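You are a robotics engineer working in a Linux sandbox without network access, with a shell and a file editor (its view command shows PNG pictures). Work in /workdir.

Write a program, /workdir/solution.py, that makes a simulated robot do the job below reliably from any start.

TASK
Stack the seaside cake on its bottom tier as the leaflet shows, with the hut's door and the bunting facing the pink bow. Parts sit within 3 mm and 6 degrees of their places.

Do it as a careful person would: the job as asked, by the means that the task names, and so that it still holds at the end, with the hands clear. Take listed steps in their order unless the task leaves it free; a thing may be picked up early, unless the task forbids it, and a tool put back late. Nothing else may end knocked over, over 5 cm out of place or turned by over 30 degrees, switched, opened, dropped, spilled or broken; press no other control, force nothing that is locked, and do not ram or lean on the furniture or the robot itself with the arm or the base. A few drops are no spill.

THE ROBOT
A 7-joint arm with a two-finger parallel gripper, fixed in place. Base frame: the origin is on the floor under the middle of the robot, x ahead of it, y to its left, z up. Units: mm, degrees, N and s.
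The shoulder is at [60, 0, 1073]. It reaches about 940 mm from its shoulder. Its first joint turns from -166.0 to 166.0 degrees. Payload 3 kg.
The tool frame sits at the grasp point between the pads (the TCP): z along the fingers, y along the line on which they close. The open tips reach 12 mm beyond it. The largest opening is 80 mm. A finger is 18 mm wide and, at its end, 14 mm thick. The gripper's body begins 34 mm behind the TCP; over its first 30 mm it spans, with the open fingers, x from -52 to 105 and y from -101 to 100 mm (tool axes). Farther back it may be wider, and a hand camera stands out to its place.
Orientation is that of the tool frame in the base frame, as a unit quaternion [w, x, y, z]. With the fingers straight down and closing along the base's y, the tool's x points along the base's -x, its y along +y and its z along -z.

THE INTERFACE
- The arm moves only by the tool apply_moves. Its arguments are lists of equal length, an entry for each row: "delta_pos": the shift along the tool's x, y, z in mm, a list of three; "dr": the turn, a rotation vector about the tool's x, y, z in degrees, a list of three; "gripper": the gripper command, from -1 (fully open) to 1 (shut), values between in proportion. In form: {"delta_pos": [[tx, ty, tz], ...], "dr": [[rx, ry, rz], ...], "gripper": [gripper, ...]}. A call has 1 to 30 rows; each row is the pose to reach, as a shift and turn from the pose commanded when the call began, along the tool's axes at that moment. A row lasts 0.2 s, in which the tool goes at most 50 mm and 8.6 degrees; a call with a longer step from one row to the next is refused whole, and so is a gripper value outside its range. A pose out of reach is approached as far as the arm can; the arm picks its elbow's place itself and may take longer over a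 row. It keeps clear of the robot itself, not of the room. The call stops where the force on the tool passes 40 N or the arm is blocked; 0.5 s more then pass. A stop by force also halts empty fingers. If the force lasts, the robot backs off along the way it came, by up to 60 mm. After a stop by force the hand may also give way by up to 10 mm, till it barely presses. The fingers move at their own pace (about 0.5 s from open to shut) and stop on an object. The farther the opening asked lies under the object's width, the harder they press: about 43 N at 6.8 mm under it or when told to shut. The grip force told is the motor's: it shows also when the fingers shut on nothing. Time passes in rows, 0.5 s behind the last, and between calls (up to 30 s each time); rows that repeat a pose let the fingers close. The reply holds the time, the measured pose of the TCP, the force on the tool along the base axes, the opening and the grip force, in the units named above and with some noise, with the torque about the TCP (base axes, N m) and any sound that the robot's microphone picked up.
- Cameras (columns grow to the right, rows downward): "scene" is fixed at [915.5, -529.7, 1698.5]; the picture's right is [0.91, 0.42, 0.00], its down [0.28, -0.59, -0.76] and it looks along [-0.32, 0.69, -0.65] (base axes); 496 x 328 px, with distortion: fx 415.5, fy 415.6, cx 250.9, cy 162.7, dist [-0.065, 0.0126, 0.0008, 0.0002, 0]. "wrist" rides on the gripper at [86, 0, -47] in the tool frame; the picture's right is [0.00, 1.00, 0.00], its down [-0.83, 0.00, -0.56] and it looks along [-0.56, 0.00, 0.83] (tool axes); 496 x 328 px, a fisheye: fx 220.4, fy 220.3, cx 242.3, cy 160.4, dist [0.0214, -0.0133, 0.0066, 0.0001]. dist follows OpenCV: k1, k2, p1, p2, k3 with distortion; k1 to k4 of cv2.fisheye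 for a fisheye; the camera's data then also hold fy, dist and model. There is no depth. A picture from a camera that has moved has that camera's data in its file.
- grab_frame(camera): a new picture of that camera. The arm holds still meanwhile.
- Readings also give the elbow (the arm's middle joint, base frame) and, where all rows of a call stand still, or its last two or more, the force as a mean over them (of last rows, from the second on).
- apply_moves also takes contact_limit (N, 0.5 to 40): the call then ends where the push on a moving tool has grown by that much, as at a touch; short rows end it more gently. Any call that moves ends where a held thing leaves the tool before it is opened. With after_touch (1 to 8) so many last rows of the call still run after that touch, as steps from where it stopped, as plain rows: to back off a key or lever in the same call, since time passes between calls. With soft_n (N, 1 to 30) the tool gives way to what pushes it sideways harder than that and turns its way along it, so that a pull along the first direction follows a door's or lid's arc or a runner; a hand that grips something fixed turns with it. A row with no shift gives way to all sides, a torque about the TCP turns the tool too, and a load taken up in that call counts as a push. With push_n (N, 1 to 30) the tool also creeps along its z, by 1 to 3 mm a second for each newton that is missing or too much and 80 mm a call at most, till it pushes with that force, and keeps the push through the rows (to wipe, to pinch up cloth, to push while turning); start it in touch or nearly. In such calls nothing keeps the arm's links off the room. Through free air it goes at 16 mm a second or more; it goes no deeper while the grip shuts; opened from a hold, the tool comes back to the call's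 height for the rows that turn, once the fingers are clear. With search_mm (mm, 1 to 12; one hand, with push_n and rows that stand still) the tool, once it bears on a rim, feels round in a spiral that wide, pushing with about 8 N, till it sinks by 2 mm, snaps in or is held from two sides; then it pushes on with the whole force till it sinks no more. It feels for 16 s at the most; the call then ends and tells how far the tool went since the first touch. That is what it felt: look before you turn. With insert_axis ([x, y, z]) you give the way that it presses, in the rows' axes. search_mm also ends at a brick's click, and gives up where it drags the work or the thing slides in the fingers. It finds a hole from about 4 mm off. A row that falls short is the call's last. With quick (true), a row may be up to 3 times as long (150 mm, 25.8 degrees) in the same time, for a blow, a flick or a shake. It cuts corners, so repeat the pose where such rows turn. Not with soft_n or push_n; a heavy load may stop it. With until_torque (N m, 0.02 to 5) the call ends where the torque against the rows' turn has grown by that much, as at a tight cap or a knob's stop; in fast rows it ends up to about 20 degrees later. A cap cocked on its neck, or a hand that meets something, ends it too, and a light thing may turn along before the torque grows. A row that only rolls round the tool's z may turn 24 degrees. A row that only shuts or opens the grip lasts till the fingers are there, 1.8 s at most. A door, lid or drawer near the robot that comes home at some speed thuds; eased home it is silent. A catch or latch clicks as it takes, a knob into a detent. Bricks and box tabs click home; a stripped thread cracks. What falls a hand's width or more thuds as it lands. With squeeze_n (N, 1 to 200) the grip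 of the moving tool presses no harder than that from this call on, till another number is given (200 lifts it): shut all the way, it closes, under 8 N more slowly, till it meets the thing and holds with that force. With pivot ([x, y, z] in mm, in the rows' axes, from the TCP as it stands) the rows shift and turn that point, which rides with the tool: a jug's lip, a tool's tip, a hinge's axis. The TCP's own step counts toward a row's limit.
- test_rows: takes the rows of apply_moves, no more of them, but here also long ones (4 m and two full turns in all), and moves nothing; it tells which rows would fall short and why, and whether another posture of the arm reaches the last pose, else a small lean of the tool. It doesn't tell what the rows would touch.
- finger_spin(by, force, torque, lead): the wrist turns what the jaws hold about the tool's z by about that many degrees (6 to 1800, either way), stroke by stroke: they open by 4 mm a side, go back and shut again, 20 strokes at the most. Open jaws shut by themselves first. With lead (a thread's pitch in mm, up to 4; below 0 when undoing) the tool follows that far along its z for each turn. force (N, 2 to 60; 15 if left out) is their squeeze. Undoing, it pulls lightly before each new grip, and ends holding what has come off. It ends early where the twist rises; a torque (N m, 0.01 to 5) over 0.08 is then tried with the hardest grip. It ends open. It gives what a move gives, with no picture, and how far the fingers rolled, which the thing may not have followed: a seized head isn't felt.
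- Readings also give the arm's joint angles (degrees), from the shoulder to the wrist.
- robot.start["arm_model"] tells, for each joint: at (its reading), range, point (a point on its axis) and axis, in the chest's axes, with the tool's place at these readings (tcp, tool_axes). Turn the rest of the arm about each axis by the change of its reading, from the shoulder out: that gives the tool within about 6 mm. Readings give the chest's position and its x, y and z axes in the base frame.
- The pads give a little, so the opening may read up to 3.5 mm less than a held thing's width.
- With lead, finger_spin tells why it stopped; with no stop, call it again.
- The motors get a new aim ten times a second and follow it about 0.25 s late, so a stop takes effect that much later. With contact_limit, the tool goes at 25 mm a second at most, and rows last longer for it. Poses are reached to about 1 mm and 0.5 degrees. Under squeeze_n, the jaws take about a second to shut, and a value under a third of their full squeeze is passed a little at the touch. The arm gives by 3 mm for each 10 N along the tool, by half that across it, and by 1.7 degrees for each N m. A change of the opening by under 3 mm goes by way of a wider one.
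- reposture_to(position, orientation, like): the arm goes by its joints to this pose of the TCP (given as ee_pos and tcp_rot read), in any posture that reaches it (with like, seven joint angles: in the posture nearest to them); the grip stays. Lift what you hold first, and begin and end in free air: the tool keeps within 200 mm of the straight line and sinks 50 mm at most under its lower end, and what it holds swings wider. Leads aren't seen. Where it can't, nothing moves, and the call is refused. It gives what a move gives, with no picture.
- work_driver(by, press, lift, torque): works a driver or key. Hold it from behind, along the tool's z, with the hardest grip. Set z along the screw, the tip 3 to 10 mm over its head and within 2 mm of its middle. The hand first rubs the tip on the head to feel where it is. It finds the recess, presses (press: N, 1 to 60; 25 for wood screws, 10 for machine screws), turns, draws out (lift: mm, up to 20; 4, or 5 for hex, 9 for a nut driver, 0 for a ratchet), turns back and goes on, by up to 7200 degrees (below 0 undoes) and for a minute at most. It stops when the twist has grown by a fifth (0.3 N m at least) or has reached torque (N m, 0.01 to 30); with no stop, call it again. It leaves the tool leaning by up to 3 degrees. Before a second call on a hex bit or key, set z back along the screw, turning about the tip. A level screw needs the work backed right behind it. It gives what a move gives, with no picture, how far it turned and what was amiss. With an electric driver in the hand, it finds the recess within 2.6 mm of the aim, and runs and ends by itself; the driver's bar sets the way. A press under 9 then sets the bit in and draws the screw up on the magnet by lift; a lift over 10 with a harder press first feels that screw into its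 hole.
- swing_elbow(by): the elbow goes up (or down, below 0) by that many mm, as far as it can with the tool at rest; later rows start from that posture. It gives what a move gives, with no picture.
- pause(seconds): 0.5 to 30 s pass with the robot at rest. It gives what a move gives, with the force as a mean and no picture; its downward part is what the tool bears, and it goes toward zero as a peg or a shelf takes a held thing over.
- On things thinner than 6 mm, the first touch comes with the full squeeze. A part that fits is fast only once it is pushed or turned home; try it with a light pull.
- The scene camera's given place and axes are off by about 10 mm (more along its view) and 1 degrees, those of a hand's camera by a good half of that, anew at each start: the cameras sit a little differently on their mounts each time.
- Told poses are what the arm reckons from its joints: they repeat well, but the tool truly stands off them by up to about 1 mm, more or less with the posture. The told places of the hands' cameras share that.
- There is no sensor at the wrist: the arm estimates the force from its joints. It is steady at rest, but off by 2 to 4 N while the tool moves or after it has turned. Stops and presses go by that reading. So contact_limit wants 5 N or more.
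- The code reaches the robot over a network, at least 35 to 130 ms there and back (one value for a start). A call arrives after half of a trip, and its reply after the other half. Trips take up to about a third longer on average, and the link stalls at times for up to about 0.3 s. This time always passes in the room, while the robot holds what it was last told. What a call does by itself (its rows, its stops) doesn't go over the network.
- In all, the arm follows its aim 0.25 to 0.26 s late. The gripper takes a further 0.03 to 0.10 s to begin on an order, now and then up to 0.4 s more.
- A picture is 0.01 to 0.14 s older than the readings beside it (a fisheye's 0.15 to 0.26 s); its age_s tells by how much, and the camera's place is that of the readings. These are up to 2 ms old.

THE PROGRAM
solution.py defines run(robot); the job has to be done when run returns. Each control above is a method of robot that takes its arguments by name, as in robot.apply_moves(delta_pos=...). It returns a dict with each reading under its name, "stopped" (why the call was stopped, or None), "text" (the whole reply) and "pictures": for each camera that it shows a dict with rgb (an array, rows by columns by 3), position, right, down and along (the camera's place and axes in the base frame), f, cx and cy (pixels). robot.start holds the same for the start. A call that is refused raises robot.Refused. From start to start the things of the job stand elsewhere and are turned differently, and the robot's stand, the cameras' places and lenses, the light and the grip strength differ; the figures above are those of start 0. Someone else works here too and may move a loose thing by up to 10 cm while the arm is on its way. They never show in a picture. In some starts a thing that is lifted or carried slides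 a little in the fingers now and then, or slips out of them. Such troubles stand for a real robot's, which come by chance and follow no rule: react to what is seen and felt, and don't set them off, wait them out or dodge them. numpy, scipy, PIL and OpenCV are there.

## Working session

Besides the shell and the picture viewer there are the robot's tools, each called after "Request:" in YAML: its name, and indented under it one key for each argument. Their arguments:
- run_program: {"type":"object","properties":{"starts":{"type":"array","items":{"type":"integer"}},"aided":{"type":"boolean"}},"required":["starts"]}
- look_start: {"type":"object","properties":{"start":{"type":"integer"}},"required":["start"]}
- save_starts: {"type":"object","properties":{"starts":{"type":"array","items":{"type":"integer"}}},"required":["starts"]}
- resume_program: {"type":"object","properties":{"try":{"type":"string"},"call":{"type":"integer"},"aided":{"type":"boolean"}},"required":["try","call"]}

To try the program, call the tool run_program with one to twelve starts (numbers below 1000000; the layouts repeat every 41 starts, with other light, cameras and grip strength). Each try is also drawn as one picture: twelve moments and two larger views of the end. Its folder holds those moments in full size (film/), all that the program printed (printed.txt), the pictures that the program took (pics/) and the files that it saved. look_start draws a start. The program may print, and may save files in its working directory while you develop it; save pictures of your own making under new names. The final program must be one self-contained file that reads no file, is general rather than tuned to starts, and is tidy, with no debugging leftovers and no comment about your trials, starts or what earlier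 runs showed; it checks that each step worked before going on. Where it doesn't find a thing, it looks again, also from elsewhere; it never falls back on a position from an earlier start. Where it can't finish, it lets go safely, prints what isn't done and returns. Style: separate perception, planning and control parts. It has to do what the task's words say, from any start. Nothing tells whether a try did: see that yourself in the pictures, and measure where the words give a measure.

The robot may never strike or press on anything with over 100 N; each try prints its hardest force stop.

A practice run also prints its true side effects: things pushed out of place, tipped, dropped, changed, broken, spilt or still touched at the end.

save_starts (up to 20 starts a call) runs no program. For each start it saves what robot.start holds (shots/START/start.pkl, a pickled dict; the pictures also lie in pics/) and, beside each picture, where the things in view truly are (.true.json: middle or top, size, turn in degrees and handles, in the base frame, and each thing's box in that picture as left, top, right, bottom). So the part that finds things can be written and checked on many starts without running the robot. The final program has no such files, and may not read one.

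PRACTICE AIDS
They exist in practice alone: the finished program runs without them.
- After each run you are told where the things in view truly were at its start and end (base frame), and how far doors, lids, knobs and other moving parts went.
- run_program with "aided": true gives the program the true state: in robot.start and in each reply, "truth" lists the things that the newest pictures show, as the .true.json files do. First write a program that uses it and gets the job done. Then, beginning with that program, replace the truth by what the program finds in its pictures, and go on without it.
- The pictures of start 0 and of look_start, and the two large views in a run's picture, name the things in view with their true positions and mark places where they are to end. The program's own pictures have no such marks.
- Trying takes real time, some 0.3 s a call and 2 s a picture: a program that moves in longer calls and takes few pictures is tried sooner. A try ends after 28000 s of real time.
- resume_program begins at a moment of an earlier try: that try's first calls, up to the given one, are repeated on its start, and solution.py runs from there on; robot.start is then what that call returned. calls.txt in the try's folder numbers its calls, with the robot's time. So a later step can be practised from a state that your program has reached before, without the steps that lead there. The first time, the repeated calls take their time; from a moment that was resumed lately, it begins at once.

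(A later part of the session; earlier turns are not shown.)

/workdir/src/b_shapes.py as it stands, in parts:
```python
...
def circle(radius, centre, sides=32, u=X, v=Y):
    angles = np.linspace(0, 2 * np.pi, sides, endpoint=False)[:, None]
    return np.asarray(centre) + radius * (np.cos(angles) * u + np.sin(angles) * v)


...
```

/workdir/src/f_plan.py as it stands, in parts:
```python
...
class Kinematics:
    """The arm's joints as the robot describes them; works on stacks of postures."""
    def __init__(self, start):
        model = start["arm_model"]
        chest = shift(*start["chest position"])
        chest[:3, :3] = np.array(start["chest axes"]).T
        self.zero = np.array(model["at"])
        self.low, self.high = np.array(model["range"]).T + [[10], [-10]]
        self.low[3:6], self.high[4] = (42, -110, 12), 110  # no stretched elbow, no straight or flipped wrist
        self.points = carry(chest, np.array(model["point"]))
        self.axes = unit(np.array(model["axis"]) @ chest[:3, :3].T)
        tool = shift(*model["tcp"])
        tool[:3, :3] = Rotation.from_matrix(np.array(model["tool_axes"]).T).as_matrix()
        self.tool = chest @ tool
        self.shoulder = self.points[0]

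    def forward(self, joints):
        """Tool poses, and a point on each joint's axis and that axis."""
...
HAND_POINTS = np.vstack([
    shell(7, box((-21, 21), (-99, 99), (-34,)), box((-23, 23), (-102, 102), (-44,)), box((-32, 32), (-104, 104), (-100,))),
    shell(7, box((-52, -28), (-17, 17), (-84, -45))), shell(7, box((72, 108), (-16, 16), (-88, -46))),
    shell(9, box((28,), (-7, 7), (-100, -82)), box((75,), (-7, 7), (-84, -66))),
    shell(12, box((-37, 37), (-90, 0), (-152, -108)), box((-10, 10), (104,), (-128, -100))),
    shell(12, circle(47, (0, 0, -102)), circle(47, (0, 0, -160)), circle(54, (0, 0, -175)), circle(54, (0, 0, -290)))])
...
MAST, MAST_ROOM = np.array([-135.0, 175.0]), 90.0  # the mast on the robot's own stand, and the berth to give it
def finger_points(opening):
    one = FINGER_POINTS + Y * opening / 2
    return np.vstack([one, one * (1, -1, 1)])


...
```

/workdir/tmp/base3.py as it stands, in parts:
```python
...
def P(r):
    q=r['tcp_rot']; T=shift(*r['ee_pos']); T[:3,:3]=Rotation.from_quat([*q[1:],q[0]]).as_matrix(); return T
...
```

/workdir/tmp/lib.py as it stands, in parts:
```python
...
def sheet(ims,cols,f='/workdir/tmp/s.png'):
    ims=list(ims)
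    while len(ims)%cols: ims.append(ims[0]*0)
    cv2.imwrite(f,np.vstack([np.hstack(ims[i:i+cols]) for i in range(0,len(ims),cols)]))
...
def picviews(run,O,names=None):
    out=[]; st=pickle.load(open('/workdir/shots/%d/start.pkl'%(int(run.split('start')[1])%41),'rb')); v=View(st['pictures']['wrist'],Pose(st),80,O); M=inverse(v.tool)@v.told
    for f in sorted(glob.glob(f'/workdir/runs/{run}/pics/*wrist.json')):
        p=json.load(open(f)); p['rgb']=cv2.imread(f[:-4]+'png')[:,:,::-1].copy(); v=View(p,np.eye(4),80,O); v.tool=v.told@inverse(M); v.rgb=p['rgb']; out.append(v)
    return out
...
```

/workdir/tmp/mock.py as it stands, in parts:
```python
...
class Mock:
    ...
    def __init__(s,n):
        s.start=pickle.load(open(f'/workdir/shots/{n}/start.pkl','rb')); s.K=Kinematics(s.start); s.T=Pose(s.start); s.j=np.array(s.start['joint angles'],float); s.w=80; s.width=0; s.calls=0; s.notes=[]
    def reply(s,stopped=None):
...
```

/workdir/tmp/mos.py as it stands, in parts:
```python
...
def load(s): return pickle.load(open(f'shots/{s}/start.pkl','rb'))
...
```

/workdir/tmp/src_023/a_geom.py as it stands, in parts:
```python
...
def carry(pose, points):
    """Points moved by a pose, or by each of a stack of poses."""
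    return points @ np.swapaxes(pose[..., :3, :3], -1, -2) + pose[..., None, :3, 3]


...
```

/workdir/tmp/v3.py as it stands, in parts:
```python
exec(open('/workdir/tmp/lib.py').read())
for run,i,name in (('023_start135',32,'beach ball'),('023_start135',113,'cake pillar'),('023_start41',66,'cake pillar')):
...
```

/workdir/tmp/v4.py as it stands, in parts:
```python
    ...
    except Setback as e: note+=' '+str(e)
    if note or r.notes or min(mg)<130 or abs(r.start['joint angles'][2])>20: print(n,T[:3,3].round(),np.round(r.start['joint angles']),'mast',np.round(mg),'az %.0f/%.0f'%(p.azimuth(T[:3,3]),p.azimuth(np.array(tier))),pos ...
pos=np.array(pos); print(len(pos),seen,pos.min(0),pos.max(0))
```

View /workdir/runs/030_start167/film.png

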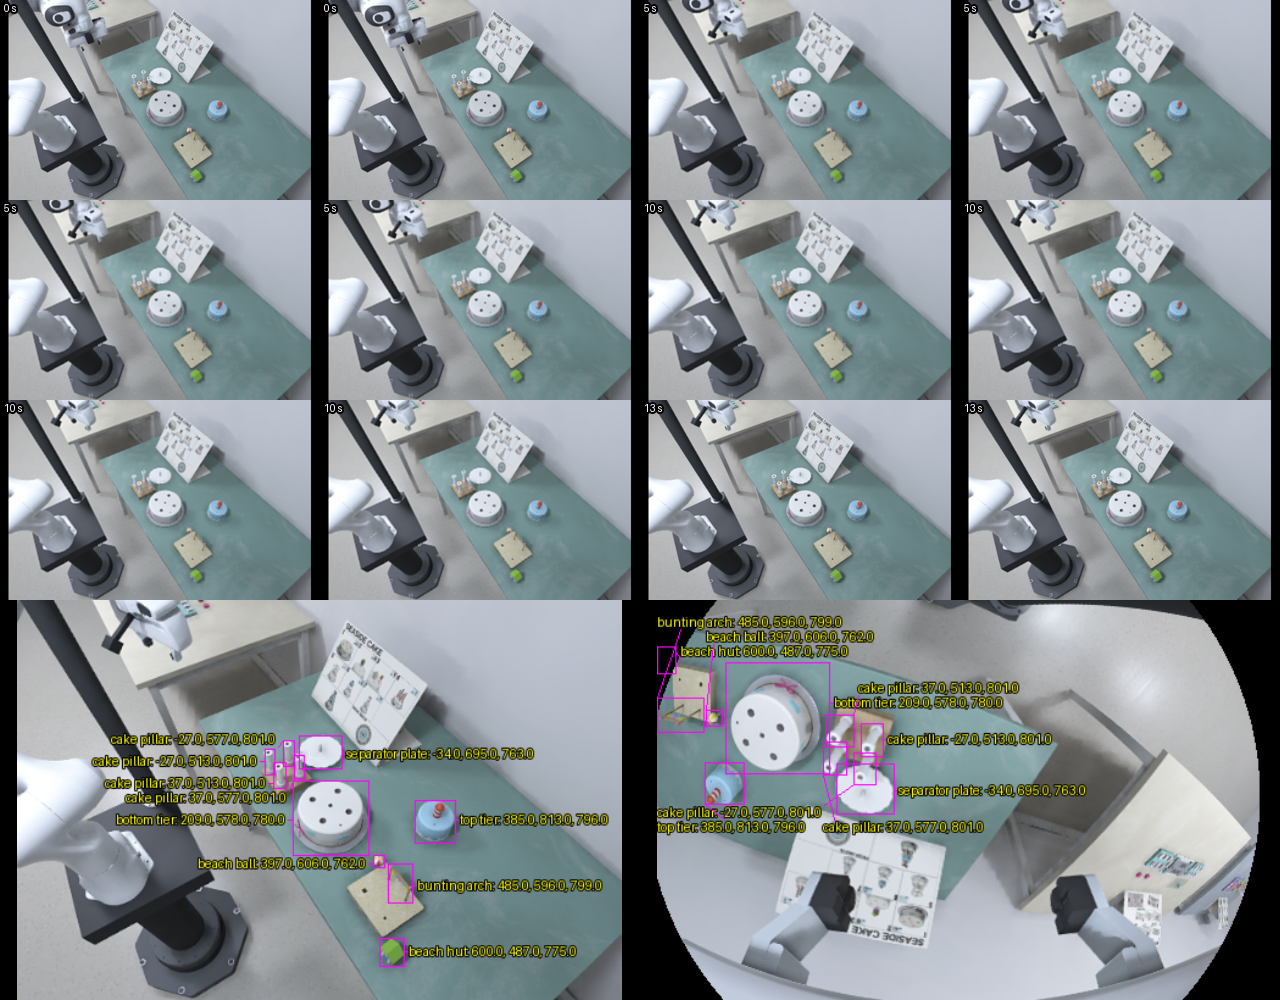

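```bash
cd /workdir; cat > tmp/v5.py <<'E'
exec(open('/workdir/tmp/lib.py').read())
ims=[]
for n in (167,230,273,269,225,232):
    s=pickle.load(open(f'/workdir/shots/{n}/start.pkl','rb')); K=Kinematics(s); j=np.array([s['joint angles']]); T,pts,ax=K.forward(j)
    print(n,'elbow',pts[0,3].round(),'j5',pts[0,4].round(),'hinge',ax[0,5].round(2),'j7',pts[0,6].round(),s['elbow'],s['joint angles'])
    p=s['pictures']['scene']; im=cv2.resize(p['rgb'][:,:,::-1],None,fx=1.2,fy=1.2)
    def pr(P):
        l=(np.atleast_2d(P)-p['position'])@np.array([p['right'],p['down'],p['along']]).T
        return cv2.projectPoints(l,np.zeros(3),np.zeros(3),np.array([[p['f'],0,p['cx']],[0,p['fy'],p['cy']],[0,0,1]]),np.array(p['dist'],float))[0][:,0]*1.2
    for z in range(750,1500,50):
        q=pr([*MAST,z])[0]
        if abs(q).max()<2000: cv2.circle(im,tuple(int(x) for x in q),2,(0,0,255),-1); z%100 or cv2.putText(im,str(z),tuple(int(x) for x in q+5),0,0.4,(0,255,255),1)
    for q in pr(np.linspace(pts[0,3],pts[0,4],12)):
        if abs(q).max()<2000: cv2.circle(im,tuple(int(x) for x in q),2,(255,0,0),-1)
    ims.append(im)
print(K.low,K.high,np.array(s['arm_model']['range']).T)
sheet(ims,2)
E
OMP_NUM_THREADS=1 python3 tmp/v5.py; grep -l -i "mast" tmp/*.py | head
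```

```text
167 elbow [ -90. -112. 1340.] j5 [-148.  271. 1278.] hinge [-1.   -0.03 -0.  ] j7 [-150.  359. 1171.] [-90.0, -113.0, 1340.1] [57.9, -41.8, 54.8, 140.2, 35.1, 71.0, 91.5]
230 elbow [ -99.  -92. 1343.] j5 [-162.  288. 1268.] hinge [-1.   -0.04  0.  ] j7 [-165.  376. 1161.] [-99.0, -91.9, 1343.0] [53.1, -39.4, 60.4, 137.5, 36.3, 69.0, 92.1]
273 elbow [ -55.   24. 1378.] j5 [ -50.  410. 1307.] hinge [-1.    0.09 -0.  ] j7 [ -42.  498. 1200.] [-55.0, 23.8, 1378.0] [28.4, -22.4, 66.4, 122.5, 22.0, 68.4, 84.5]
269 elbow [ -20.   33. 1388.] j5 [ -58.  412. 1292.] hinge [-1.   -0.04 -0.  ] j7 [ -62.  500. 1185.] [-20.1, 32.9, 1387.8] [36.2, -14.9, 63.6, 123.3, 14.8, 64.3, 92.3]
225 elbow [  38.    8. 1399.] j5 [-100.  354. 1273.] hinge [-0.93 -0.36 -0.  ] j7 [-132.  436. 1166.] [38.0, 9.1, 1398.8] [98.8, -12.1, 14.3, 132.6, 3.4, 59.2, 111.2]
232 elbow [  26.   45. 1395.] j5 [-139.  384. 1284.] hinge [-0.9  -0.43  0.  ] j7 [-177.  464. 1177.] [26.0, 44.9, 1394.9] [94.8, -5.2, 21.7, 123.4, 2.2, 61.4, 115.4]
[-154.  -89. -154.   42. -110.   12. -199.] [154.  89. 154. 164. 110. 169. 109.] [[-164.  -99. -164.    6. -164.  -33. -209.]
 [ 164.   99.  164.  174.  164.  179.  119.]]
tmp/e1.py
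tmp/t3.py
tmp/t4.py
tmp/v4.py
tmp/v5.py
```

View /workdir/tmp/s.png

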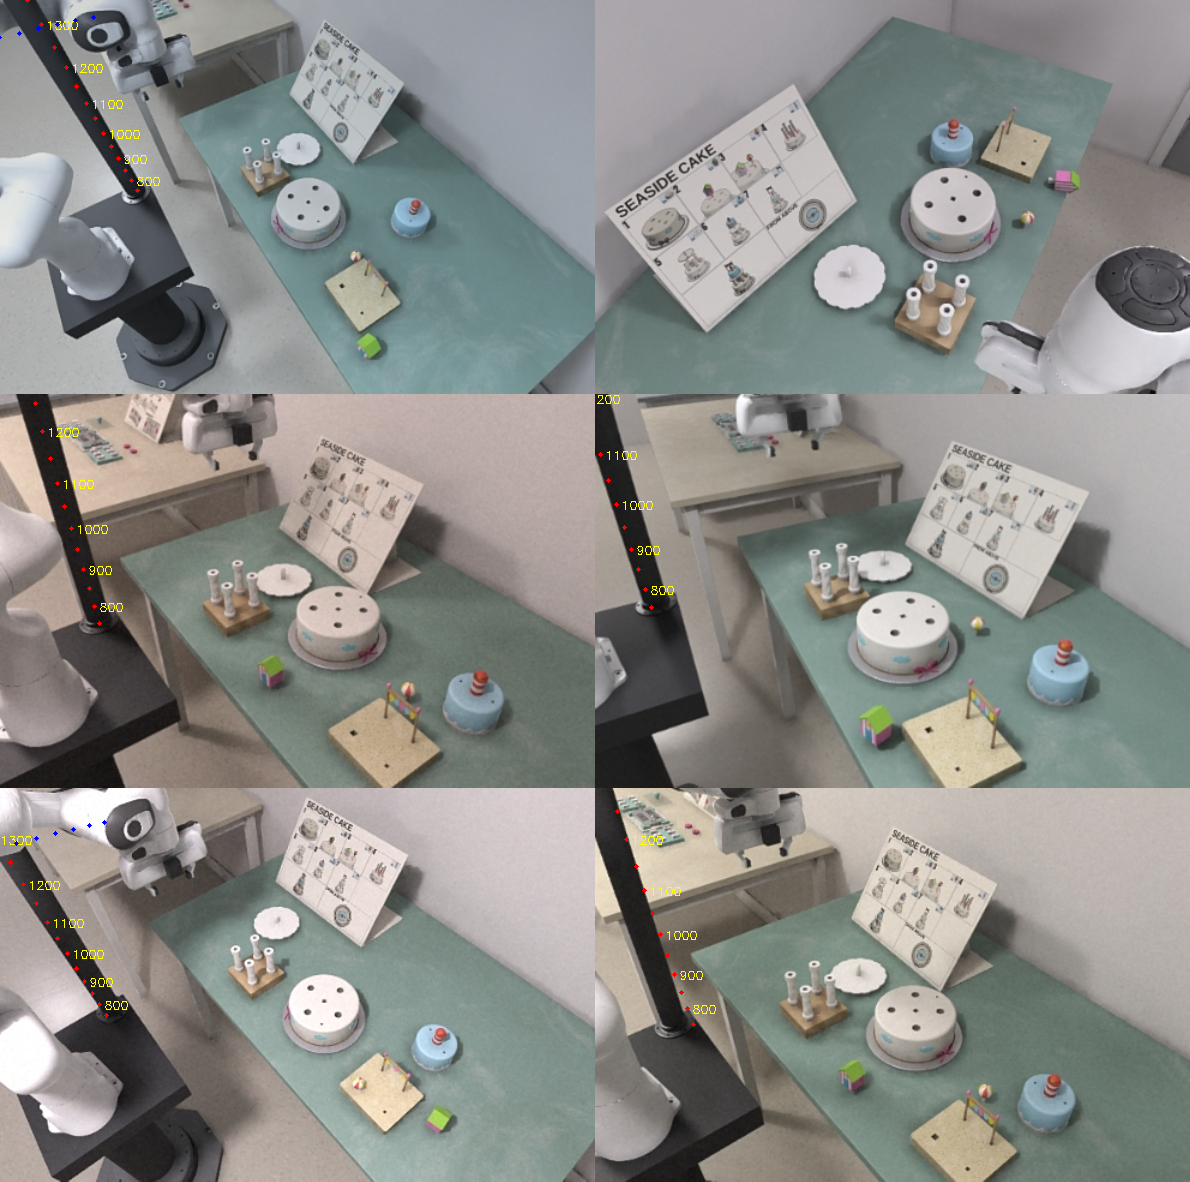

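```bash
cd /workdir; cat > tmp/v6.py <<'E'
exec(open('/workdir/tmp/lib.py').read())
def gaps(K,J):
    T,p,a=K.forward(J); d=lambda P: np.linalg.norm(P[...,:2]-MAST,axis=-1).min(1)
    hand=d(carry(T,np.vstack([HAND_POINTS[::5],finger_points(80)[::5]])))
    w,h,z=p[:,4],a[:,5],a[:,4]
    fore=np.min([d(np.linspace(w+80*h,w+80*h-120*z,8,axis=1))-40,d(np.linspace(w+80*h-120*z,w-240*z,8,axis=1))-45,d(np.linspace(w-240*z,p[:,3],8,axis=1))-60,d(w[:,None])-55],0)
    return hand-22,fore-22,T[:,:3,3]
for n in (167,230):
    s=pickle.load(open(f'/workdir/shots/{n}/start.pkl','rb')); K=Kinematics(s); j=np.array(s['joint angles'])
    for turn1,e in ((12,80),(20,80),(20,65),(28,65)):
        a=j+(turn1,0,0,0,0,0,0); b=a.copy(); b[3]=e; c=np.array([45,-45,0,e,0,70,45]); d=np.array([45,-20,0,125,0,70,45]); V=[j,a,b,c,d]; out=[]
        for u,v in zip(V,V[1:]):
            h,f,t=gaps(K,np.linspace(u,v,20)); out.append('h%.0f f%.0f/%.0f %s'%(h.min(),f.min(),f[0],t[-1].round()))
        print(n,turn1,e,out)
E
OMP_NUM_THREADS=1 python3 tmp/v6.py
```

```text
167 12 80 ['h27 f3/17 [-220.  307. 1071.]', 'h27 f3/3 [-477.  165. 1523.]', 'h-20 f13/170 [ 209.  149. 1748.]', 'h186 f115/120 [ 391.  331. 1180.]']
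167 20 80 ['h27 f3/17 [-260.  265. 1071.]', 'h37 f16/16 [-494.   89. 1523.]', 'h-20 f27/206 [ 209.  149. 1748.]', 'h186 f115/120 [ 391.  331. 1180.]']
167 20 65 ['h27 f3/17 [-260.  265. 1071.]', 'h37 f16/16 [-493.  -18. 1615.]', 'h-19 f119/263 [ 128.   68. 1832.]', 'h144 f115/144 [ 391.  331. 1180.]']
167 28 65 ['h27 f3/17 [-294.  218. 1071.]', 'h64 f43/43 [-486.  -95. 1615.]', 'h-20 f124/281 [ 128.   68. 1832.]', 'h144 f115/144 [ 391.  331. 1180.]']
230 12 80 ['h50 f15/15 [-238.  321. 1061.]', 'h50 f25/25 [-498.  196. 1496.]', 'h-19 f-9/166 [ 209.  149. 1748.]', 'h186 f115/120 [ 390.  331. 1180.]']
230 20 80 ['h50 f15/15 [-280.  277. 1061.]', 'h59 f37/37 [-520.  117. 1496.]', 'h-18 f5/202 [ 209.  149. 1748.]', 'h186 f115/120 [ 390.  331. 1180.]']
230 20 65 ['h50 f15/15 [-280.  277. 1061.]', 'h59 f37/37 [-524.   14. 1593.]', 'h-20 f99/243 [ 128.   68. 1832.]', 'h144 f115/144 [ 390.  331. 1180.]']
230 28 65 ['h50 f15/15 [-315.  227. 1061.]', 'h84 f61/61 [-520.  -67. 1593.]', 'h-21 f111/263 [ 128.   68. 1832.]', 'h144 f115/144 [ 390.  331. 1180.]']
```

```bash
cd /workdir; ls; wc -l src/*; cat mk.sh; cat src/a_geom.py
```

```text
mk.sh
pics
runs
shots
solution.py
src
start0
tmp
   86 src/a_geom.py
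  142 src/b_shapes.py
  179 src/c_things.py
  185 src/d_view.py
  336 src/e_search.py
  460 src/f_plan.py
  106 src/g_arm.py
  407 src/h_job.py
 1901 total
#!/bin/bash
cd /workdir; if [ "$1" = final ]; then cat src/[a-z]_*.py > solution.py; else cat src/[a-z]_*.py tmp/dbg.py $@ > solution.py; fi
cd /tmp && python3 -c "exec(open('/workdir/solution.py').read())" && wc -l /workdir/solution.py
import itertools
from collections import Counter
from contextlib import suppress
from dataclasses import dataclass, field

import cv2
import numpy as np
from scipy.optimize import least_squares
from scipy.spatial import ConvexHull
from scipy.spatial.transform import Rotation

# ----------------------------------------------------------------------------
# Geometry (poses are 4 x 4 matrices; mm and degrees)
# ----------------------------------------------------------------------------

X, Y, Z = np.eye(3)


def shift(x=0.0, y=0.0, z=0.0):
    pose = np.eye(4)
    pose[:3, 3] = x, y, z
    return pose


def turn(axis, degrees=1.0):
    pose = np.eye(4)
    pose[:3, :3] = Rotation.from_rotvec(np.asarray(axis, float) * degrees, degrees=True).as_matrix()
    return pose


def nudge(six):
    """The pose made of a shift (first three) and a rotation vector (last three)."""
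    return shift(*six[:3]) @ turn(six[3:])


def nudges(sixes):
    poses = np.tile(np.eye(4), (len(sixes), 1, 1))
    poses[:, :3, :3], poses[:, :3, 3] = Rotation.from_rotvec(sixes[:, 3:], degrees=True).as_matrix(), sixes[:, :3]
    return poses


def swing(start, end):
    """The shortest turn that takes one direction to another."""
    return turn(unit(np.cross(start, end)), angle_between(start, end))


def difference(a, b):
    """The nudge that takes pose a to pose b, in the axes of a."""
    step = inverse(a) @ b
    return np.r_[step[:3, 3], Rotation.from_matrix(step[:3, :3]).as_rotvec(degrees=True)]


def inverse(pose):
    return np.linalg.inv(pose)


def carry(pose, points):
    """Points moved by a pose, or by each of a stack of poses."""
    return points @ np.swapaxes(pose[..., :3, :3], -1, -2) + pose[..., None, :3, 3]


def unit(vectors):
    return vectors / (np.linalg.norm(vectors, axis=-1, keepdims=True) + 1e-12)


def heading(vector):
    return np.degrees(np.arctan2(vector[1], vector[0]))


def angle_between(a, b):
    return np.degrees(np.arccos(np.clip(np.sum(unit(a) * unit(b), axis=-1), -1, 1)))


def wrap(degrees, period=360.0):
    return (degrees + period / 2) % period - period / 2


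def tool_pose(position, azimuth, lean=0.0):
    """Fingers pointing down, leant towards the azimuth; the camera rides on the opposite side."""
    return shift(*position) @ turn(Z, azimuth) @ turn(Y, 180 - lean)


def nearest_turn(pose, like, period):
    """The pose, turned about its own z by whole periods so that it points most nearly like another."""
    spin = heading(pose[:3, :3].T @ like[:3, 0])
    return pose @ turn(Z, spin - wrap(spin, period))
```

```bash
cd /workdir; cat src/g_arm.py
```

```text
# ----------------------------------------------------------------------------
# Control: the arm and its gripper
# ----------------------------------------------------------------------------

class Setback(Exception):
    """A step did not work; it may be tried again after a new look."""


class Arm:
    """Sends absolute poses as rows, and keeps track of the pose that the robot was last told."""
    ROWS, WIDEST, SQUEEZE = 30, 80.0, 20.0

    def __init__(self, robot):
        self.robot, self.reading = robot, robot.start
        self.aim, self.asked_opening = self.pose, self.WIDEST

    @property
    def pose(self):
        w, *vector = self.reading["tcp_rot"]
        pose = shift(*self.reading["ee_pos"])
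        pose[:3, :3] = Rotation.from_quat([*vector, w]).as_matrix()
        return pose

    @property
    def joints(self):
        return np.array(self.reading["joint angles"], float)

    @property
    def opening(self):
        return self.reading["gripper_width"]

    @property
    def stopped(self):
        return self.reading["stopped"]

    @property
    def empty(self):
        return self.opening < 1

    def follow(self, poses, **options):
        """Runs through the poses, a row each; tells whether it got to the end."""
        for first in range(0, len(poses), self.ROWS):
            chunk = poses[first:first + self.ROWS]
            rows = np.array([difference(self.aim, pose) for pose in chunk])
            try:
                self.reading = self.robot.apply_moves(
                    delta_pos=rows[:, :3].tolist(), dr=rows[:, 3:].tolist(),
                    gripper=[1 - 2 * self.asked_opening / self.WIDEST] * len(rows), **options)
            except self.robot.Refused as refusal:
                raise Setback(f"a move was refused: {refusal}") from refusal
            cut_short = self.stopped or any("out of reach" in key for key in self.reading)
            self.aim = self.pose if cut_short else chunk[-1]
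            if cut_short:
                return False
        return True

    def slide(self, target, step=20.0, settle=0, **options):
        """Moves in a straight line, by so many mm a row, and rests there for some rows."""
        way = difference(self.aim, target)
        count = int(max(np.linalg.norm(way[:3]) / step, np.linalg.norm(way[3:]) / min(8, step))) + 1
        return self.follow([self.aim @ nudge(way * k / count) for k in range(1, count + 1)] + [target] * settle, **options)

    def take_posture(self, target, joints):
        """Goes to the pose in the posture nearest to these joints; tells whether it is there."""
        x, y, z, w = Rotation.from_matrix(target[:3, :3]).as_quat()
        with suppress(self.robot.Refused):
            self.reading = self.robot.reposture_to(position=target[:3, 3].tolist(), orientation=[w, x, y, z],
                                                   like=joints.tolist())
        there = np.abs(difference(self.pose, target)).max() < 4
        self.aim = target if there else self.pose
        return there

    def line_up(self, target, point, tolerance):
        """Hops on the spot until a point that rides with the tool is level with where the target puts it."""
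        wanted, slips = carry(target, point[None])[0], []
        for _ in range(7):
            aim = shift(*-np.mean(slips, axis=0)) @ target if slips else target
            if not self.follow([shift(z=3) @ aim, aim, aim]):
                return False
            reached = carry(self.pose, point[None])[0]
            if np.linalg.norm((reached - wanted)[:2]) < tolerance:
                break
            slips.append((reached - carry(aim, point[None])[0]) * (1, 1, 0))
        return True

    def press(self, depth, force):
        """Goes straight down, by this depth at most, until it meets the force; tells whether it met it."""
        top = self.aim
        if self.slide(shift(z=-depth) @ top, 2, contact_limit=force):
            return False
        self.aim = shift(z=self.pose[2, 3] - top[2, 3]) @ top
        return True

    def set_jaws(self, opening):
        """Opens or shuts the fingers and waits till they are there, or at rest on something."""
        self.asked_opening = min(opening, self.WIDEST)
        for rows in (2 if opening else 5, 3, 5, 5, 5):
            before = self.opening
            self.follow([self.aim] * rows, squeeze_n=self.SQUEEZE)
            if abs(self.opening - self.asked_opening) < 1.5 or abs(self.opening - before) < 0.7:
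                break

    def picture(self):
        return self.robot.grab_frame(camera="wrist")["pictures"]["wrist"]
```

```bash
cd /workdir; cat src/f_plan.py
```

```text
# ----------------------------------------------------------------------------
# Planning: postures, clearance, routes and grasps
# ----------------------------------------------------------------------------

class Kinematics:
    """The arm's joints as the robot describes them; works on stacks of postures."""

    def __init__(self, start):
        model = start["arm_model"]
        chest = shift(*start["chest position"])
        chest[:3, :3] = np.array(start["chest axes"]).T
        self.zero = np.array(model["at"])
        self.low, self.high = np.array(model["range"]).T + [[10], [-10]]
        self.low[3:6], self.high[4] = (42, -110, 12), 110  # no stretched elbow, no straight or flipped wrist
        self.points = carry(chest, np.array(model["point"]))
        self.axes = unit(np.array(model["axis"]) @ chest[:3, :3].T)
        tool = shift(*model["tcp"])
        tool[:3, :3] = Rotation.from_matrix(np.array(model["tool_axes"]).T).as_matrix()
        self.tool = chest @ tool
        self.shoulder = self.points[0]

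    def forward(self, joints):
        """Tool poses, and a point on each joint's axis and that axis."""
        count = len(joints)
        rot, pos = np.tile(np.eye(3), (count, 1, 1)), np.zeros((count, 3))
        points, axes = np.empty((count, 7, 3)), np.empty((count, 7, 3))
        angles = np.radians(joints - self.zero)[:, :, None, None]
        for i, (point, axis) in enumerate(zip(self.points, self.axes)):
            points[:, i], axes[:, i] = rot @ point + pos, rot @ axis
            cross = np.cross(np.eye(3), axis)
            rot = rot @ (np.eye(3) + np.sin(angles[:, i]) * cross + (1 - np.cos(angles[:, i])) * cross @ cross)
            pos = points[:, i] - rot @ point
        links = np.tile(np.eye(4), (count, 1, 1))
        links[:, :3, :3], links[:, :3, 3] = rot, pos
        return links @ self.tool, points, axes

    def _first_guess(self, poses):
        joints = np.tile([0.0, 15, 0, 95, 0, 70, 0], (len(poses), 1))
        joints[:, 0] = heading((poses[:, :3, 3] - 200 * poses[:, :3, 2] - self.shoulder).T)
        across = np.einsum("nij,ni->jn", self.forward(joints)[0][:, :3, :3], poses[:, :3, 0])
        joints[:, 6] = heading(across)
        return joints

    def solve(self, poses, seeds=None):
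        """Postures with the elbow up (or near the seeds), and how many degrees each has to spare."""
        joints = self._first_guess(poses) if seeds is None else np.array(seeds, float)
        free, busy = [0, 1, 3, 4, 5, 6], np.arange(len(poses))
        for _ in range(30):
            tools, points, axes = self.forward(joints[busy])
            turns = Rotation.from_matrix(poses[busy, :3, :3] @ np.swapaxes(tools[:, :3, :3], 1, 2)).as_rotvec()
            misses = np.c_[(poses[busy, :3, 3] - tools[:, :3, 3]) / 300, turns]
            slopes = np.concatenate([np.cross(axes, tools[:, None, :3, 3] - points) / 300, axes], -1)[:, free]
            steps = np.linalg.solve(slopes @ np.swapaxes(slopes, 1, 2) + 1e-3 * np.eye(6), slopes @ misses[..., None])
            steps = np.degrees(steps[..., 0])
            joints[np.ix_(busy, free)] += steps / np.maximum(1, np.abs(steps).max(1, keepdims=True) / 20)
            joints[:, 3] = np.maximum(joints[:, 3], self.low[3] - 8)
            busy = busy[np.abs(misses).max(1) > 1e-4]
            if not len(busy):
                break
        if seeds is None:
            middle = (self.low[6] + self.high[6]) / 2
            joints[:, 6] = middle + wrap(joints[:, 6] - middle)
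        spare = np.minimum(joints - self.low, self.high - joints).min(1)
        spare[busy] = -90
        return joints, spare


def shell(step, *clouds):
    """Points some step apart on the convex hull of the clouds, its corners among them."""
    hull = ConvexHull(np.vstack(clouds))
    faces = hull.points[hull.simplices]
    count = int(2 * np.ptp(hull.points, axis=0).max() / step)
    shares = np.array([(i, j, count - i - j) for i in range(count + 1) for j in range(count + 1 - i)]) / count
    points = (shares @ faces).reshape(-1, 3)
    points = points[np.argsort(-np.linalg.norm(points - points.mean(0), axis=1))]
    return points[np.unique(points // step, axis=0, return_index=True)[1]]


# The hand in the tool's frame: body, box on its back, camera, the camera's stalk, handle and wrist.
HAND_POINTS = np.vstack([
    shell(7, box((-21, 21), (-99, 99), (-34,)), box((-23, 23), (-102, 102), (-44,)), box((-32, 32), (-104, 104), (-100,))),
    shell(7, box((-52, -28), (-17, 17), (-84, -45))), shell(7, box((72, 108), (-16, 16), (-88, -46))),
    shell(9, box((28,), (-7, 7), (-100, -82)), box((75,), (-7, 7), (-84, -66))),
    shell(12, box((-37, 37), (-90, 0), (-152, -108)), box((-10, 10), (104,), (-128, -100))),
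    shell(12, circle(47, (0, 0, -102)), circle(47, (0, 0, -160)), circle(54, (0, 0, -175)), circle(54, (0, 0, -290)))])
FINGER_POINTS = np.vstack([shell(4, box((-9, 9), (0, 14), (-8, 12))),
                           shell(4, box((-9, 9), (6, 15), (-8,)), box((-11, 11), (12, 27), (-34, -25)))])
# The forearm from the wrist's middle, with z along it and y along the wrist's hinge.
FOREARM_POINTS = shell(14, sphere(58, (0, 0, 0)), sphere(54, (0, 80, 0)), sphere(62, (0, 0, -250)), sphere(62, (0, 0, -340)))
MAST, MAST_ROOM = np.array([-135.0, 175.0]), 90.0  # the mast on the robot's own stand, and the berth to give it


def finger_points(opening):
    one = FINGER_POINTS + Y * opening / 2
    return np.vstack([one, one * (1, -1, 1)])


def jaw_room(width):
    """How far the jaws open to come round a part of this width."""
    return min(width + 20, 80)


class Relief:
    """How high the table and the things on it reach, over a grid round the robot."""
    CELL, CELLS = 2.0, 1200

    def __init__(self, table, things):
        self.table, self.heights = table, np.full((self.CELLS, self.CELLS), table, np.float32)
        self._grown = {}
        for thing in things:
            for solid in thing.kind.shape.solids:
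                self._add(solid, thing.pose)

    def _cells(self, points):
        return np.clip(np.rint(points[..., :2] / self.CELL).astype(int) + self.CELLS // 2, 0, self.CELLS - 1)

    def _add(self, solid, pose):
        cells = self._cells(carry(pose, solid.corners))
        window = tuple(slice(max(low - 1, 0), min(high + 2, self.CELLS)) for low, high in zip(cells.min(0), cells.max(0)))
        places = (np.moveaxis(np.mgrid[window], 0, -1) - self.CELLS // 2) * self.CELL
        planes = solid.planes @ inverse(pose)
        rise = np.where(np.abs(planes[:, 2]) < 1e-4, 1e-4, planes[:, 2])
        levels = -(places @ planes[:, :2].T + planes[:, 3] - 1.0) / rise
        top, bottom = levels[..., rise > 0].min(-1), levels[..., rise < 0].max(-1)
        self.heights[window] = np.maximum(self.heights[window], np.where(top > bottom, top - 1.0, 0))

    def gaps(self, points, around=0.0):
        """How far the points are above all that stands within a distance of them."""
        if around not in self._grown:
            size = 2 * round(around / self.CELL) + 1
            self._grown[around] = cv2.dilate(self.heights, cv2.getStructuringElement(cv2.MORPH_ELLIPSE, (size, size)))
        cells = self._cells(points)
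        return points[..., 2] - self._grown[around][cells[..., 0], cells[..., 1]]


@dataclass(eq=False)
class Seat:
    """A part's place in the cake, given in the frame of the base that bears it."""
    kind: Kind
    tier: Thing
    base: Thing
    local: np.ndarray
    filled: Thing = None

    @property
    def depth(self):
        return self.kind.peg

    @property
    def pose(self):
        return nearest_turn(self.base.pose, self.tier.pose, self.base.kind.period) @ self.local

    def poses(self):
        return [self.pose @ turn(Z, angle) for angle in np.arange(0, 360, self.kind.period)]

    def holds(self, thing):
        off = difference(self.pose, nearest_turn(thing.pose, self.pose, self.kind.period))
        any_turn = self.kind in (BALL, PILLAR)
        return np.linalg.norm(off[:3]) < 4 and np.linalg.norm(off[3:5]) < 6 and (any_turn or abs(off[5]) < 5)


@dataclass(eq=False)
class Rest:
    """A place where a part can be left for a while, and how deep it sinks in there."""
    kind: Kind
    pose: np.ndarray
    depth: float
    base = None

    def poses(self):
        return [self.pose]


def recipe(scene):
    """The leaflet's places, in the order of its steps."""
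    bases = [scene.tier, *scene.all(PLATE), *scene.all(TOP_TIER)]
    return [Seat(kind, scene.tier, base, local) for base in bases for kind, local in base.kind.sockets]


def crowding(relief, shoulder, point):
    """How hard it is to work at a point: for what stands round it, and for its distance."""
    around = np.vstack([circle(radius, point) for radius in (30, 60, 90, 120)])
    heights = np.minimum(point[2] - relief.gaps(around) - relief.table, 100)
    return heights.mean() + max(0, np.linalg.norm((point - shoulder)[:2]) - 680) / 5


def free_spots(scene, thing, shoulder):
    """Places on the table with room for the thing, the easiest first."""
    relief, ticks = scene.relief(thing), np.arange(-600, 601, 40)
    spots = box(ticks, ticks, (0,)) + scene.tier.pose[:3, 3]
    edge = 100 if thing.kind in (PILLAR, TOP_TIER, PLATE) else 70
    spots = spots[(scene.beyond_table(spots) < -edge) & (relief.gaps(spots, thing.kind.shape.radius + 15) > -3)]
    return np.array(sorted(spots, key=lambda spot: crowding(relief, shoulder, spot))[:60])


def upright_rests(scene, thing, spots):
    """Groups of rests, a group for each place, where the part can stand: on the table or in a pillar's hole."""
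    kind, places = thing.kind, []
    if kind in (PLATE, TOP_TIER):
        places = [(shift(*spot), 0) for spot in spots[spread_out(spots[:30], 6)]]
    elif kind in (HUT, BALL):
        relief, holes = scene.relief(thing), [scene.tier.pose @ shift(x, y, TIER_TOP - kind.peg) for x, y in PILLAR_HOLES]
        places = [(hole, kind.peg) for hole in holes if relief.gaps(hole[:3, 3], 20) > -kind.peg - 3]
    return [[Rest(kind, pose @ turn(Z, angle), depth) for angle in ALL_ROUND] for pose, depth in places]


def lying_rests(thing, spots):
    """Rests at which the part lies on the table, on the side that is lowest now."""
    flat = swing(thing.pose[:3, :3] @ nearest_rest(thing.kind, thing.pose), Z) @ shift(*-thing.middle) @ thing.pose
    flat = shift(z=-carry(flat, thing.kind.shape.corners)[:, 2].min()) @ flat
    return [Rest(thing.kind, shift(*spot) @ turn(Z, angle) @ flat, 0) for spot in spots for angle in range(0, 360, 30)]


def holds_from_above(thing, table):
    """The thing's grips that keep the hand above it and off the table, each with its whole cost; cheapest first."""
    kind = thing.kind
    spin = turn(Z, heading(thing.pose[2, :2]) if kind in ROUND and thing.tilt > 3 else 0)
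    if kind is BALL:
        spin = spin @ shift(z=BALL_MIDDLE) @ turn(Y, thing.tilt) @ shift(z=-BALL_MIDDLE)
    holds = spin @ np.array([grip.pose for grip in kind.grips])
    tools, leans = thing.pose @ holds, angle_between(holds[:, :3, 2], -Z)
    askew = np.abs(holds[:, 2, 1]) * (kind is BALL)  # a finger would near the ball's stick
    costs = [grip.cost for grip in kind.grips] + leans / 10 + 20 * np.abs(tools[:, 2, 1]) + 10 * askew
    usable = (tools[:, 2, 2] < -0.3) & (askew < 0.6) & (carry(tools, HAND_POINTS[::9])[..., 2].min(1) > table + 5)
    return [Grip(holds[i], kind.grips[i].width, costs[i]) for i in np.argsort(costs) if usable[i]]


def keeps_off(frames, body, relief, margin):
    """At which of the frames the body's points stay a margin away from everything."""
    free = np.ones(len(frames), bool)
    for stride in (45, 9, 1):
        free[free] = relief.gaps(carry(frames[free], body[::stride]), max(margin, 4)).min(1, initial=np.inf) > margin
    return free


def hand_clear(tools, relief, opening, margin):
    free = keeps_off(tools, finger_points(opening), relief, margin / 2 if margin < 20 else margin)
    free[free] = keeps_off(tools[free], HAND_POINTS, relief, margin)
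    return free


def shoves(scene, thing, relief):
    """Shifts along which the thing can slide without meeting anything; none if it is in a hole or up on the cake."""
    points, found = carry(thing.pose, thing.kind.shape.skin), []
    if relief.gaps(points).min() < -10 or points[:, 2].min() > scene.table + 40:
        return found
    for angle, length in itertools.product(ALL_ROUND, (20, 40, 70, 105)):
        shove = length * turn(Z, angle)[:3, 0]
        passed = np.linspace(points, points + shove, 8)
        if relief.gaps(passed[1:]).min() > min(relief.gaps(points).min(), 0) - 3 \
                and scene.beyond_table(passed[-1]).max() < -40:
            found.append(shove)
    return found


def pushers(thing, shove):
    """Poses from which the shut fingers can give the thing that shove, and how unwelcome each is."""
    points, way = carry(thing.pose, thing.kind.shape.skin) - thing.middle, unit(shove)
    across, floor, starts, costs = np.cross(Z, way), points[:, 2].min(), [], []
    for height, aside in itertools.product((4, 14, 30, 68), np.array([0, -0.3, 0.3, -0.6, 0.6]) * thing.kind.shape.radius):
        met = points[(np.abs(points @ across - aside) < 10) & (points[:, 2] > floor + height + 3)]
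        if len(met) > 3:
            starts.append(thing.middle + ((met @ way).min() - 19) * way + aside * across + (floor + height + 12) * Z)
            costs.append(height / 10 + abs(aside) / 3)
    attitudes = box(ALL_ROUND, range(-60, 61, 15), (0, -15, 15))
    tools = np.array([tool_pose((0, 0, (abs(lean) + 2 * abs(roll)) / 12), azimuth, lean) @ turn(X, roll)
                      for azimuth, lean, roll in attitudes])
    tools = np.array([shift(*start) @ tools for start in starts]).reshape(-1, 4, 4)
    return tools, np.add.outer(costs, np.abs(attitudes[:, 1:]).sum(1) / 10).ravel()


class Planner:
    APPROACH = 70.0

    def __init__(self, start):
        self.kinematics = Kinematics(start)

    def mast_gaps(self, joints):
        tools, points, _ = self.kinematics.forward(joints)
        body = np.hstack([carry(tools, HAND_POINTS[::40]), np.linspace(points[:, 3], points[:, 4], 8, axis=1)])
        return np.linalg.norm(body[..., :2] - MAST, axis=-1).min(1)

    def clear(self, joints, relief, opening, margin, load=None, mast_room=MAST_ROOM):
        """Which postures keep the hand, its load and the forearm a margin away from everything."""
        tools, points, axes = self.kinematics.forward(joints)
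        forearms = np.tile(np.eye(4), (len(joints), 1, 1))
        forearms[:, :3] = np.stack([np.cross(axes[:, 5], axes[:, 4]), axes[:, 5], axes[:, 4], points[:, 4]], -1)
        free = hand_clear(tools, relief, opening, margin) & keeps_off(forearms, FOREARM_POINTS, relief, max(margin, 12))
        free &= self.mast_gaps(joints) > mast_room
        return free if load is None else free & keeps_off(tools, load, relief, margin)

    def rate(self, poses, relief, opening, moves=()):
        """A cost for working at each pose; infinite where it can't be done.

        moves: pairs of a motion in the base frame and one in the tool's that must be possible from there too.
        """
        costs, live = np.full(len(poses), np.inf), np.flatnonzero(hand_clear(poses, relief, opening, 4))
        if not len(live):
            return costs
        joints, spare = self.kinematics.solve(poses[live])
        for before, after in [(np.eye(4), np.eye(4)), *moves]:
            live, joints, spare = live[spare > 0], joints[spare > 0], spare[spare > 0]
            if not len(live):
                return costs
            moved, left = self.kinematics.solve(before @ poses[live] @ after, joints)
            spare = np.where(self.clear(moved, relief, opening, 4), np.minimum(spare, left), -90)
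        tight = sum(~self.clear(joints, relief, opening, margin) * 1.5 for margin in (8, 14))
        costs[live] = np.where(spare > 0, tight + np.maximum(0, 20 - spare) / 8, np.inf)
        return costs

    def viewpoint(self, poses, costs, relief):
        """The cheapest of these poses that is in reach and in free air, or None."""
        joints, spare = self.kinematics.solve(poses)
        costs = np.where((spare > 3) & self.clear(joints, relief, 80, 24), costs, np.inf)
        return poses[costs.argmin()] if np.isfinite(costs.min()) else None

    def overview(self, azimuth, reach, height, lean, relief):
        """A pose near the wished one, which is given by its azimuth, distance and height from the shoulder."""
        changes = box(range(-12, 13, 4), (0, 60, 120), (0, 60, 120))
        poses = [tool_pose(self.kinematics.shoulder + out * turn(Z, aside)[:3, 0] + up * Z, aside, lean)
                 for aside, out, up in changes + (azimuth, reach, height)]
        return self.viewpoint(np.array(poses), np.abs(changes) @ (1 / 4, 1 / 50, 1 / 50), relief)

    def close_view(self, mount, target, wish, relief, screens):
        """A pose from which the camera has a clear sight of the target, near a wished (azimuth, lean, distance)."""
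        changes = box(range(-60, 61, 12), range(-24, 25, 12), (0, 40, 90, 160))
        poses = np.array([tool_pose((0, 0, 0), azimuth, lean) for azimuth, lean, _ in changes + wish])
        cameras, distances = poses @ mount, changes[:, 2:] + wish[2]
        eyes = target - distances * cameras[:, :3, 2]
        poses[:, :3, 3] = eyes - cameras[:, :3, 3]
        hidden = np.mean([screens.gaps(np.linspace(target, eyes, 30)[3:], room).min(0) < 0 for room in (4, 16)], 0)
        return self.viewpoint(poses, np.abs(changes) @ (1 / 12, 1 / 12, 1 / 40) + 6 * hidden, relief)

    def placings(self, holds, seats, relief, width):
        """For each hold (the tool's pose in the part's frame): the least cost of seating it, the seat and the pose."""
        kind = seats[0].kind
        options = [(seat, pose) for seat in seats for pose in seat.poses()]
        tools = shift(z=min(seats[0].depth, 1)) @ np.array([pose for _, pose in options])[None] @ holds[:, None]
        moves = [(np.eye(4), shift(z=-45)), (shift(z=seats[0].depth + 30), np.eye(4))]
        if kind is PLATE and seats[0].base:
            moves += [(seats[0].pose @ turn(Z, angle) @ inverse(seats[0].pose), np.eye(4)) for angle in (-45, 45)]
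        costs = self.rate(tools.reshape(-1, 4, 4), relief, width + 10, moves).reshape(len(holds), -1)
        if seats[0].base:
            costs -= [np.linalg.norm(pose[:3, 3] - self.kinematics.shoulder) / 30 for _, pose in options]
        if kind is ARCH:  # it looks alike from behind, but keeps its front if it can
            costs[:, 1:] += 30
        return [(row.min(), *options[row.argmin()]) for row in costs]

    def takings(self, grips, poses, relief):
        """The cost of taking a part with each grip (columns) from each of the poses (rows)."""
        costs, widths = np.zeros((len(poses), len(grips))), np.array([grip.width for grip in grips])
        moves = [(np.eye(4), shift(z=-self.APPROACH)), (shift(z=45), np.eye(4))]
        for width in set(widths):
            tools = np.array(poses)[:, None] @ np.array([grip.pose for grip in grips if grip.width == width])
            rated = self.rate(tools.reshape(-1, 4, 4), relief, jaw_room(width), moves)
            costs[:, widths == width] = rated.reshape(len(poses), -1)
        return costs + [grip.cost for grip in grips]

    def grasps(self, thing, relief):
        """The grips with which the thing can be taken, cheapest first."""
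        grips = holds_from_above(thing, relief.table)
        costs = self.takings(grips, [thing.pose], relief)[0]
        return [Grip(grips[i].pose, grips[i].width, costs[i]) for i in np.argsort(costs) if np.isfinite(costs[i])]

    def grasp_for(self, grips, seats, relief):
        """The best of the grips that also serves to seat the part, or None."""
        size = max(2, 600 // sum(len(seat.poses()) for seat in seats))
        for batch in (grips[first:first + size] for first in range(0, len(grips), size)):
            rated = self.placings(np.array([grip.pose for grip in batch]), seats, relief, max(grip.width for grip in batch))
            totals = [grip.cost + cost for grip, (cost, _, _) in zip(batch, rated)]
            if np.isfinite(min(totals)):
                return batch[np.argmin(totals)]
        return None

    def transfer(self, scene, thing, seats):
        """A grip for the thing (or None), and the groups of places to try with it, one after another.

        Where no grip serves for the seats, it serves for a rest from which they are one or two more grips away.
        """
        kind, relief = thing.kind, scene.relief(thing)
        grips, spots = self.grasps(thing, relief), free_spots(scene, thing, self.kinematics.shoulder)
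        back = [Rest(kind, thing.pose, max(0, -relief.gaps(carry(thing.pose, kind.shape.corners)).min()))]
        stands = upright_rests(scene, thing, spots)
        lying = self._handiest(lying_rests(thing, spots), relief) if grips and thing.tilt > 45 else []
        goals = []
        for group in [seats, *stands, *lying] if grips else []:
            grip = self.grasp_for(grips, group, relief)
            if grip or group in stands:
                onward = group is seats or self._leads_to(goals, group[0], relief)
                if grip and onward:
                    return grip, [group, back, *stands, *lying]
                goals += [group] * onward
            goals = goals or [seats]
        return None, []

    def _handiest(self, rests, relief):
        """Those lying rests, each as a group, from which the part can best be taken so as to stand it up."""
        probes = holds_from_above(Thing(rests[0].kind, rests[0].pose), relief.table)[:32:4]
        costs = self.takings(probes, [rest.pose for rest in rests], relief).min(1)
        return [[rests[i]] for i in np.argsort(costs, kind="stable")[:60] if np.isfinite(costs[i])]

    def _leads_to(self, goals, rest, relief):
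        grips = self.grasps(Thing(rest.kind, rest.pose), relief)
        return any(self.grasp_for(grips, goal, relief) for goal in goals)

    def rake(self, scene, thing):
        """The start and end of a stroke of the shut fingers that shoves a thing into the open, or None."""
        others, everything = scene.relief(thing), scene.relief()
        options, probes = shoves(scene, thing, others), holds_from_above(thing, scene.table)[:200:4]
        if not options:
            return None
        rolls = thing.kind in ROUND and thing.tilt > 45
        costs = np.minimum(self.takings(probes, [shift(*shove) @ thing.pose for shove in options], others).min(1), 25)
        costs += [crowding(others, self.kinematics.shoulder, thing.middle + shove) + np.linalg.norm(shove) / 30
                  + 8 * rolls * np.linalg.norm(np.cross(thing.pose[:3, 2], unit(shove))) for shove in options]
        for shove in np.array(options)[np.argsort(costs)]:
            (tools, costs), stroke = pushers(thing, shove), shove + 7 * unit(shove)
            usable = hand_clear(shift(*stroke) @ tools, others, 0, 4)
            tools, costs = tools[usable], costs[usable]
            costs += self.rate(tools, everything, 0, [(shift(z=45), np.eye(4))])
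            tools, costs = tools[np.isfinite(costs)], costs[np.isfinite(costs)]
            moves = [(shift(*stroke * share), np.eye(4)) for share in (0.25, 0.5, 0.75, 1)]
            costs += self.rate(tools, others, 0, [*moves, (shift(*stroke + 45 * Z), np.eye(4))])
            if np.isfinite(costs).any():
                return tools[costs.argmin()], shift(*stroke) @ tools[costs.argmin()]
        return None

    def route(self, start, goal, relief, opening, load=None):
        """Postures from start to goal that rise as far as is needed to pass over things; None if there is no way."""
        def free(postures, margin):
            return self.clear(postures, relief, opening, margin, load, mast_room)

        mast_room = min(MAST_ROOM, self.mast_gaps(np.array([start, goal])).min() - 15)
        pairs = itertools.product(self._exits(start, free), self._exits(goal, free))
        for (_, first), (_, second) in sorted(pairs, key=lambda pair: pair[0][0] + pair[1][0]):
            middle = self._between(first, second)
            if free(middle, 20).all():
                return np.vstack([self._between(start, first), middle[1:], self._between(second, goal)[1:]])
        return None

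    def _exits(self, joints, free):
        """Postures in free air above a posture, each with its distance."""
        tool = self.kinematics.forward(joints[None])[0][0]
        inwards = unit((self.kinematics.shoulder - tool[:3, 3]) * (1, 1, 0))
        offsets = [rise * (Z + pull * inwards) for rise in (0, 25, 50, 80, 120, 170, 230, 300) for pull in (0, 0.3, 0.8)]
        offsets = np.unique(offsets, axis=0)
        raised, spare = self.kinematics.solve(np.array([shift(*offset) @ tool for offset in offsets]),
                                              np.tile(joints, (len(offsets), 1)))
        usable = (spare > min(0, spare[np.argmin(offsets[:, 2])]) - 4) & free(raised, 20)
        return [(np.linalg.norm(offset), posture) for offset, posture in zip(offsets[usable], raised[usable])
                if not offset[:2].any() or free(self._between(joints, posture)[1:], 8).all()]

    def _between(self, start, goal):
        """Postures along a straight way of the joints, some 20 mm or 4 degrees of the tool apart."""
        tools = self.kinematics.forward(np.linspace(start, goal, 9))[0]
        steps = np.array([difference(a, b) for a, b in zip(tools, tools[1:])])
        longest = max(np.linalg.norm(steps[:, :3], axis=1).max() / 22, np.linalg.norm(steps[:, 3:], axis=1).max() / 4)
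        return np.linspace(start, goal, int(np.ceil(8 * longest - 0.01)) + 1)
```

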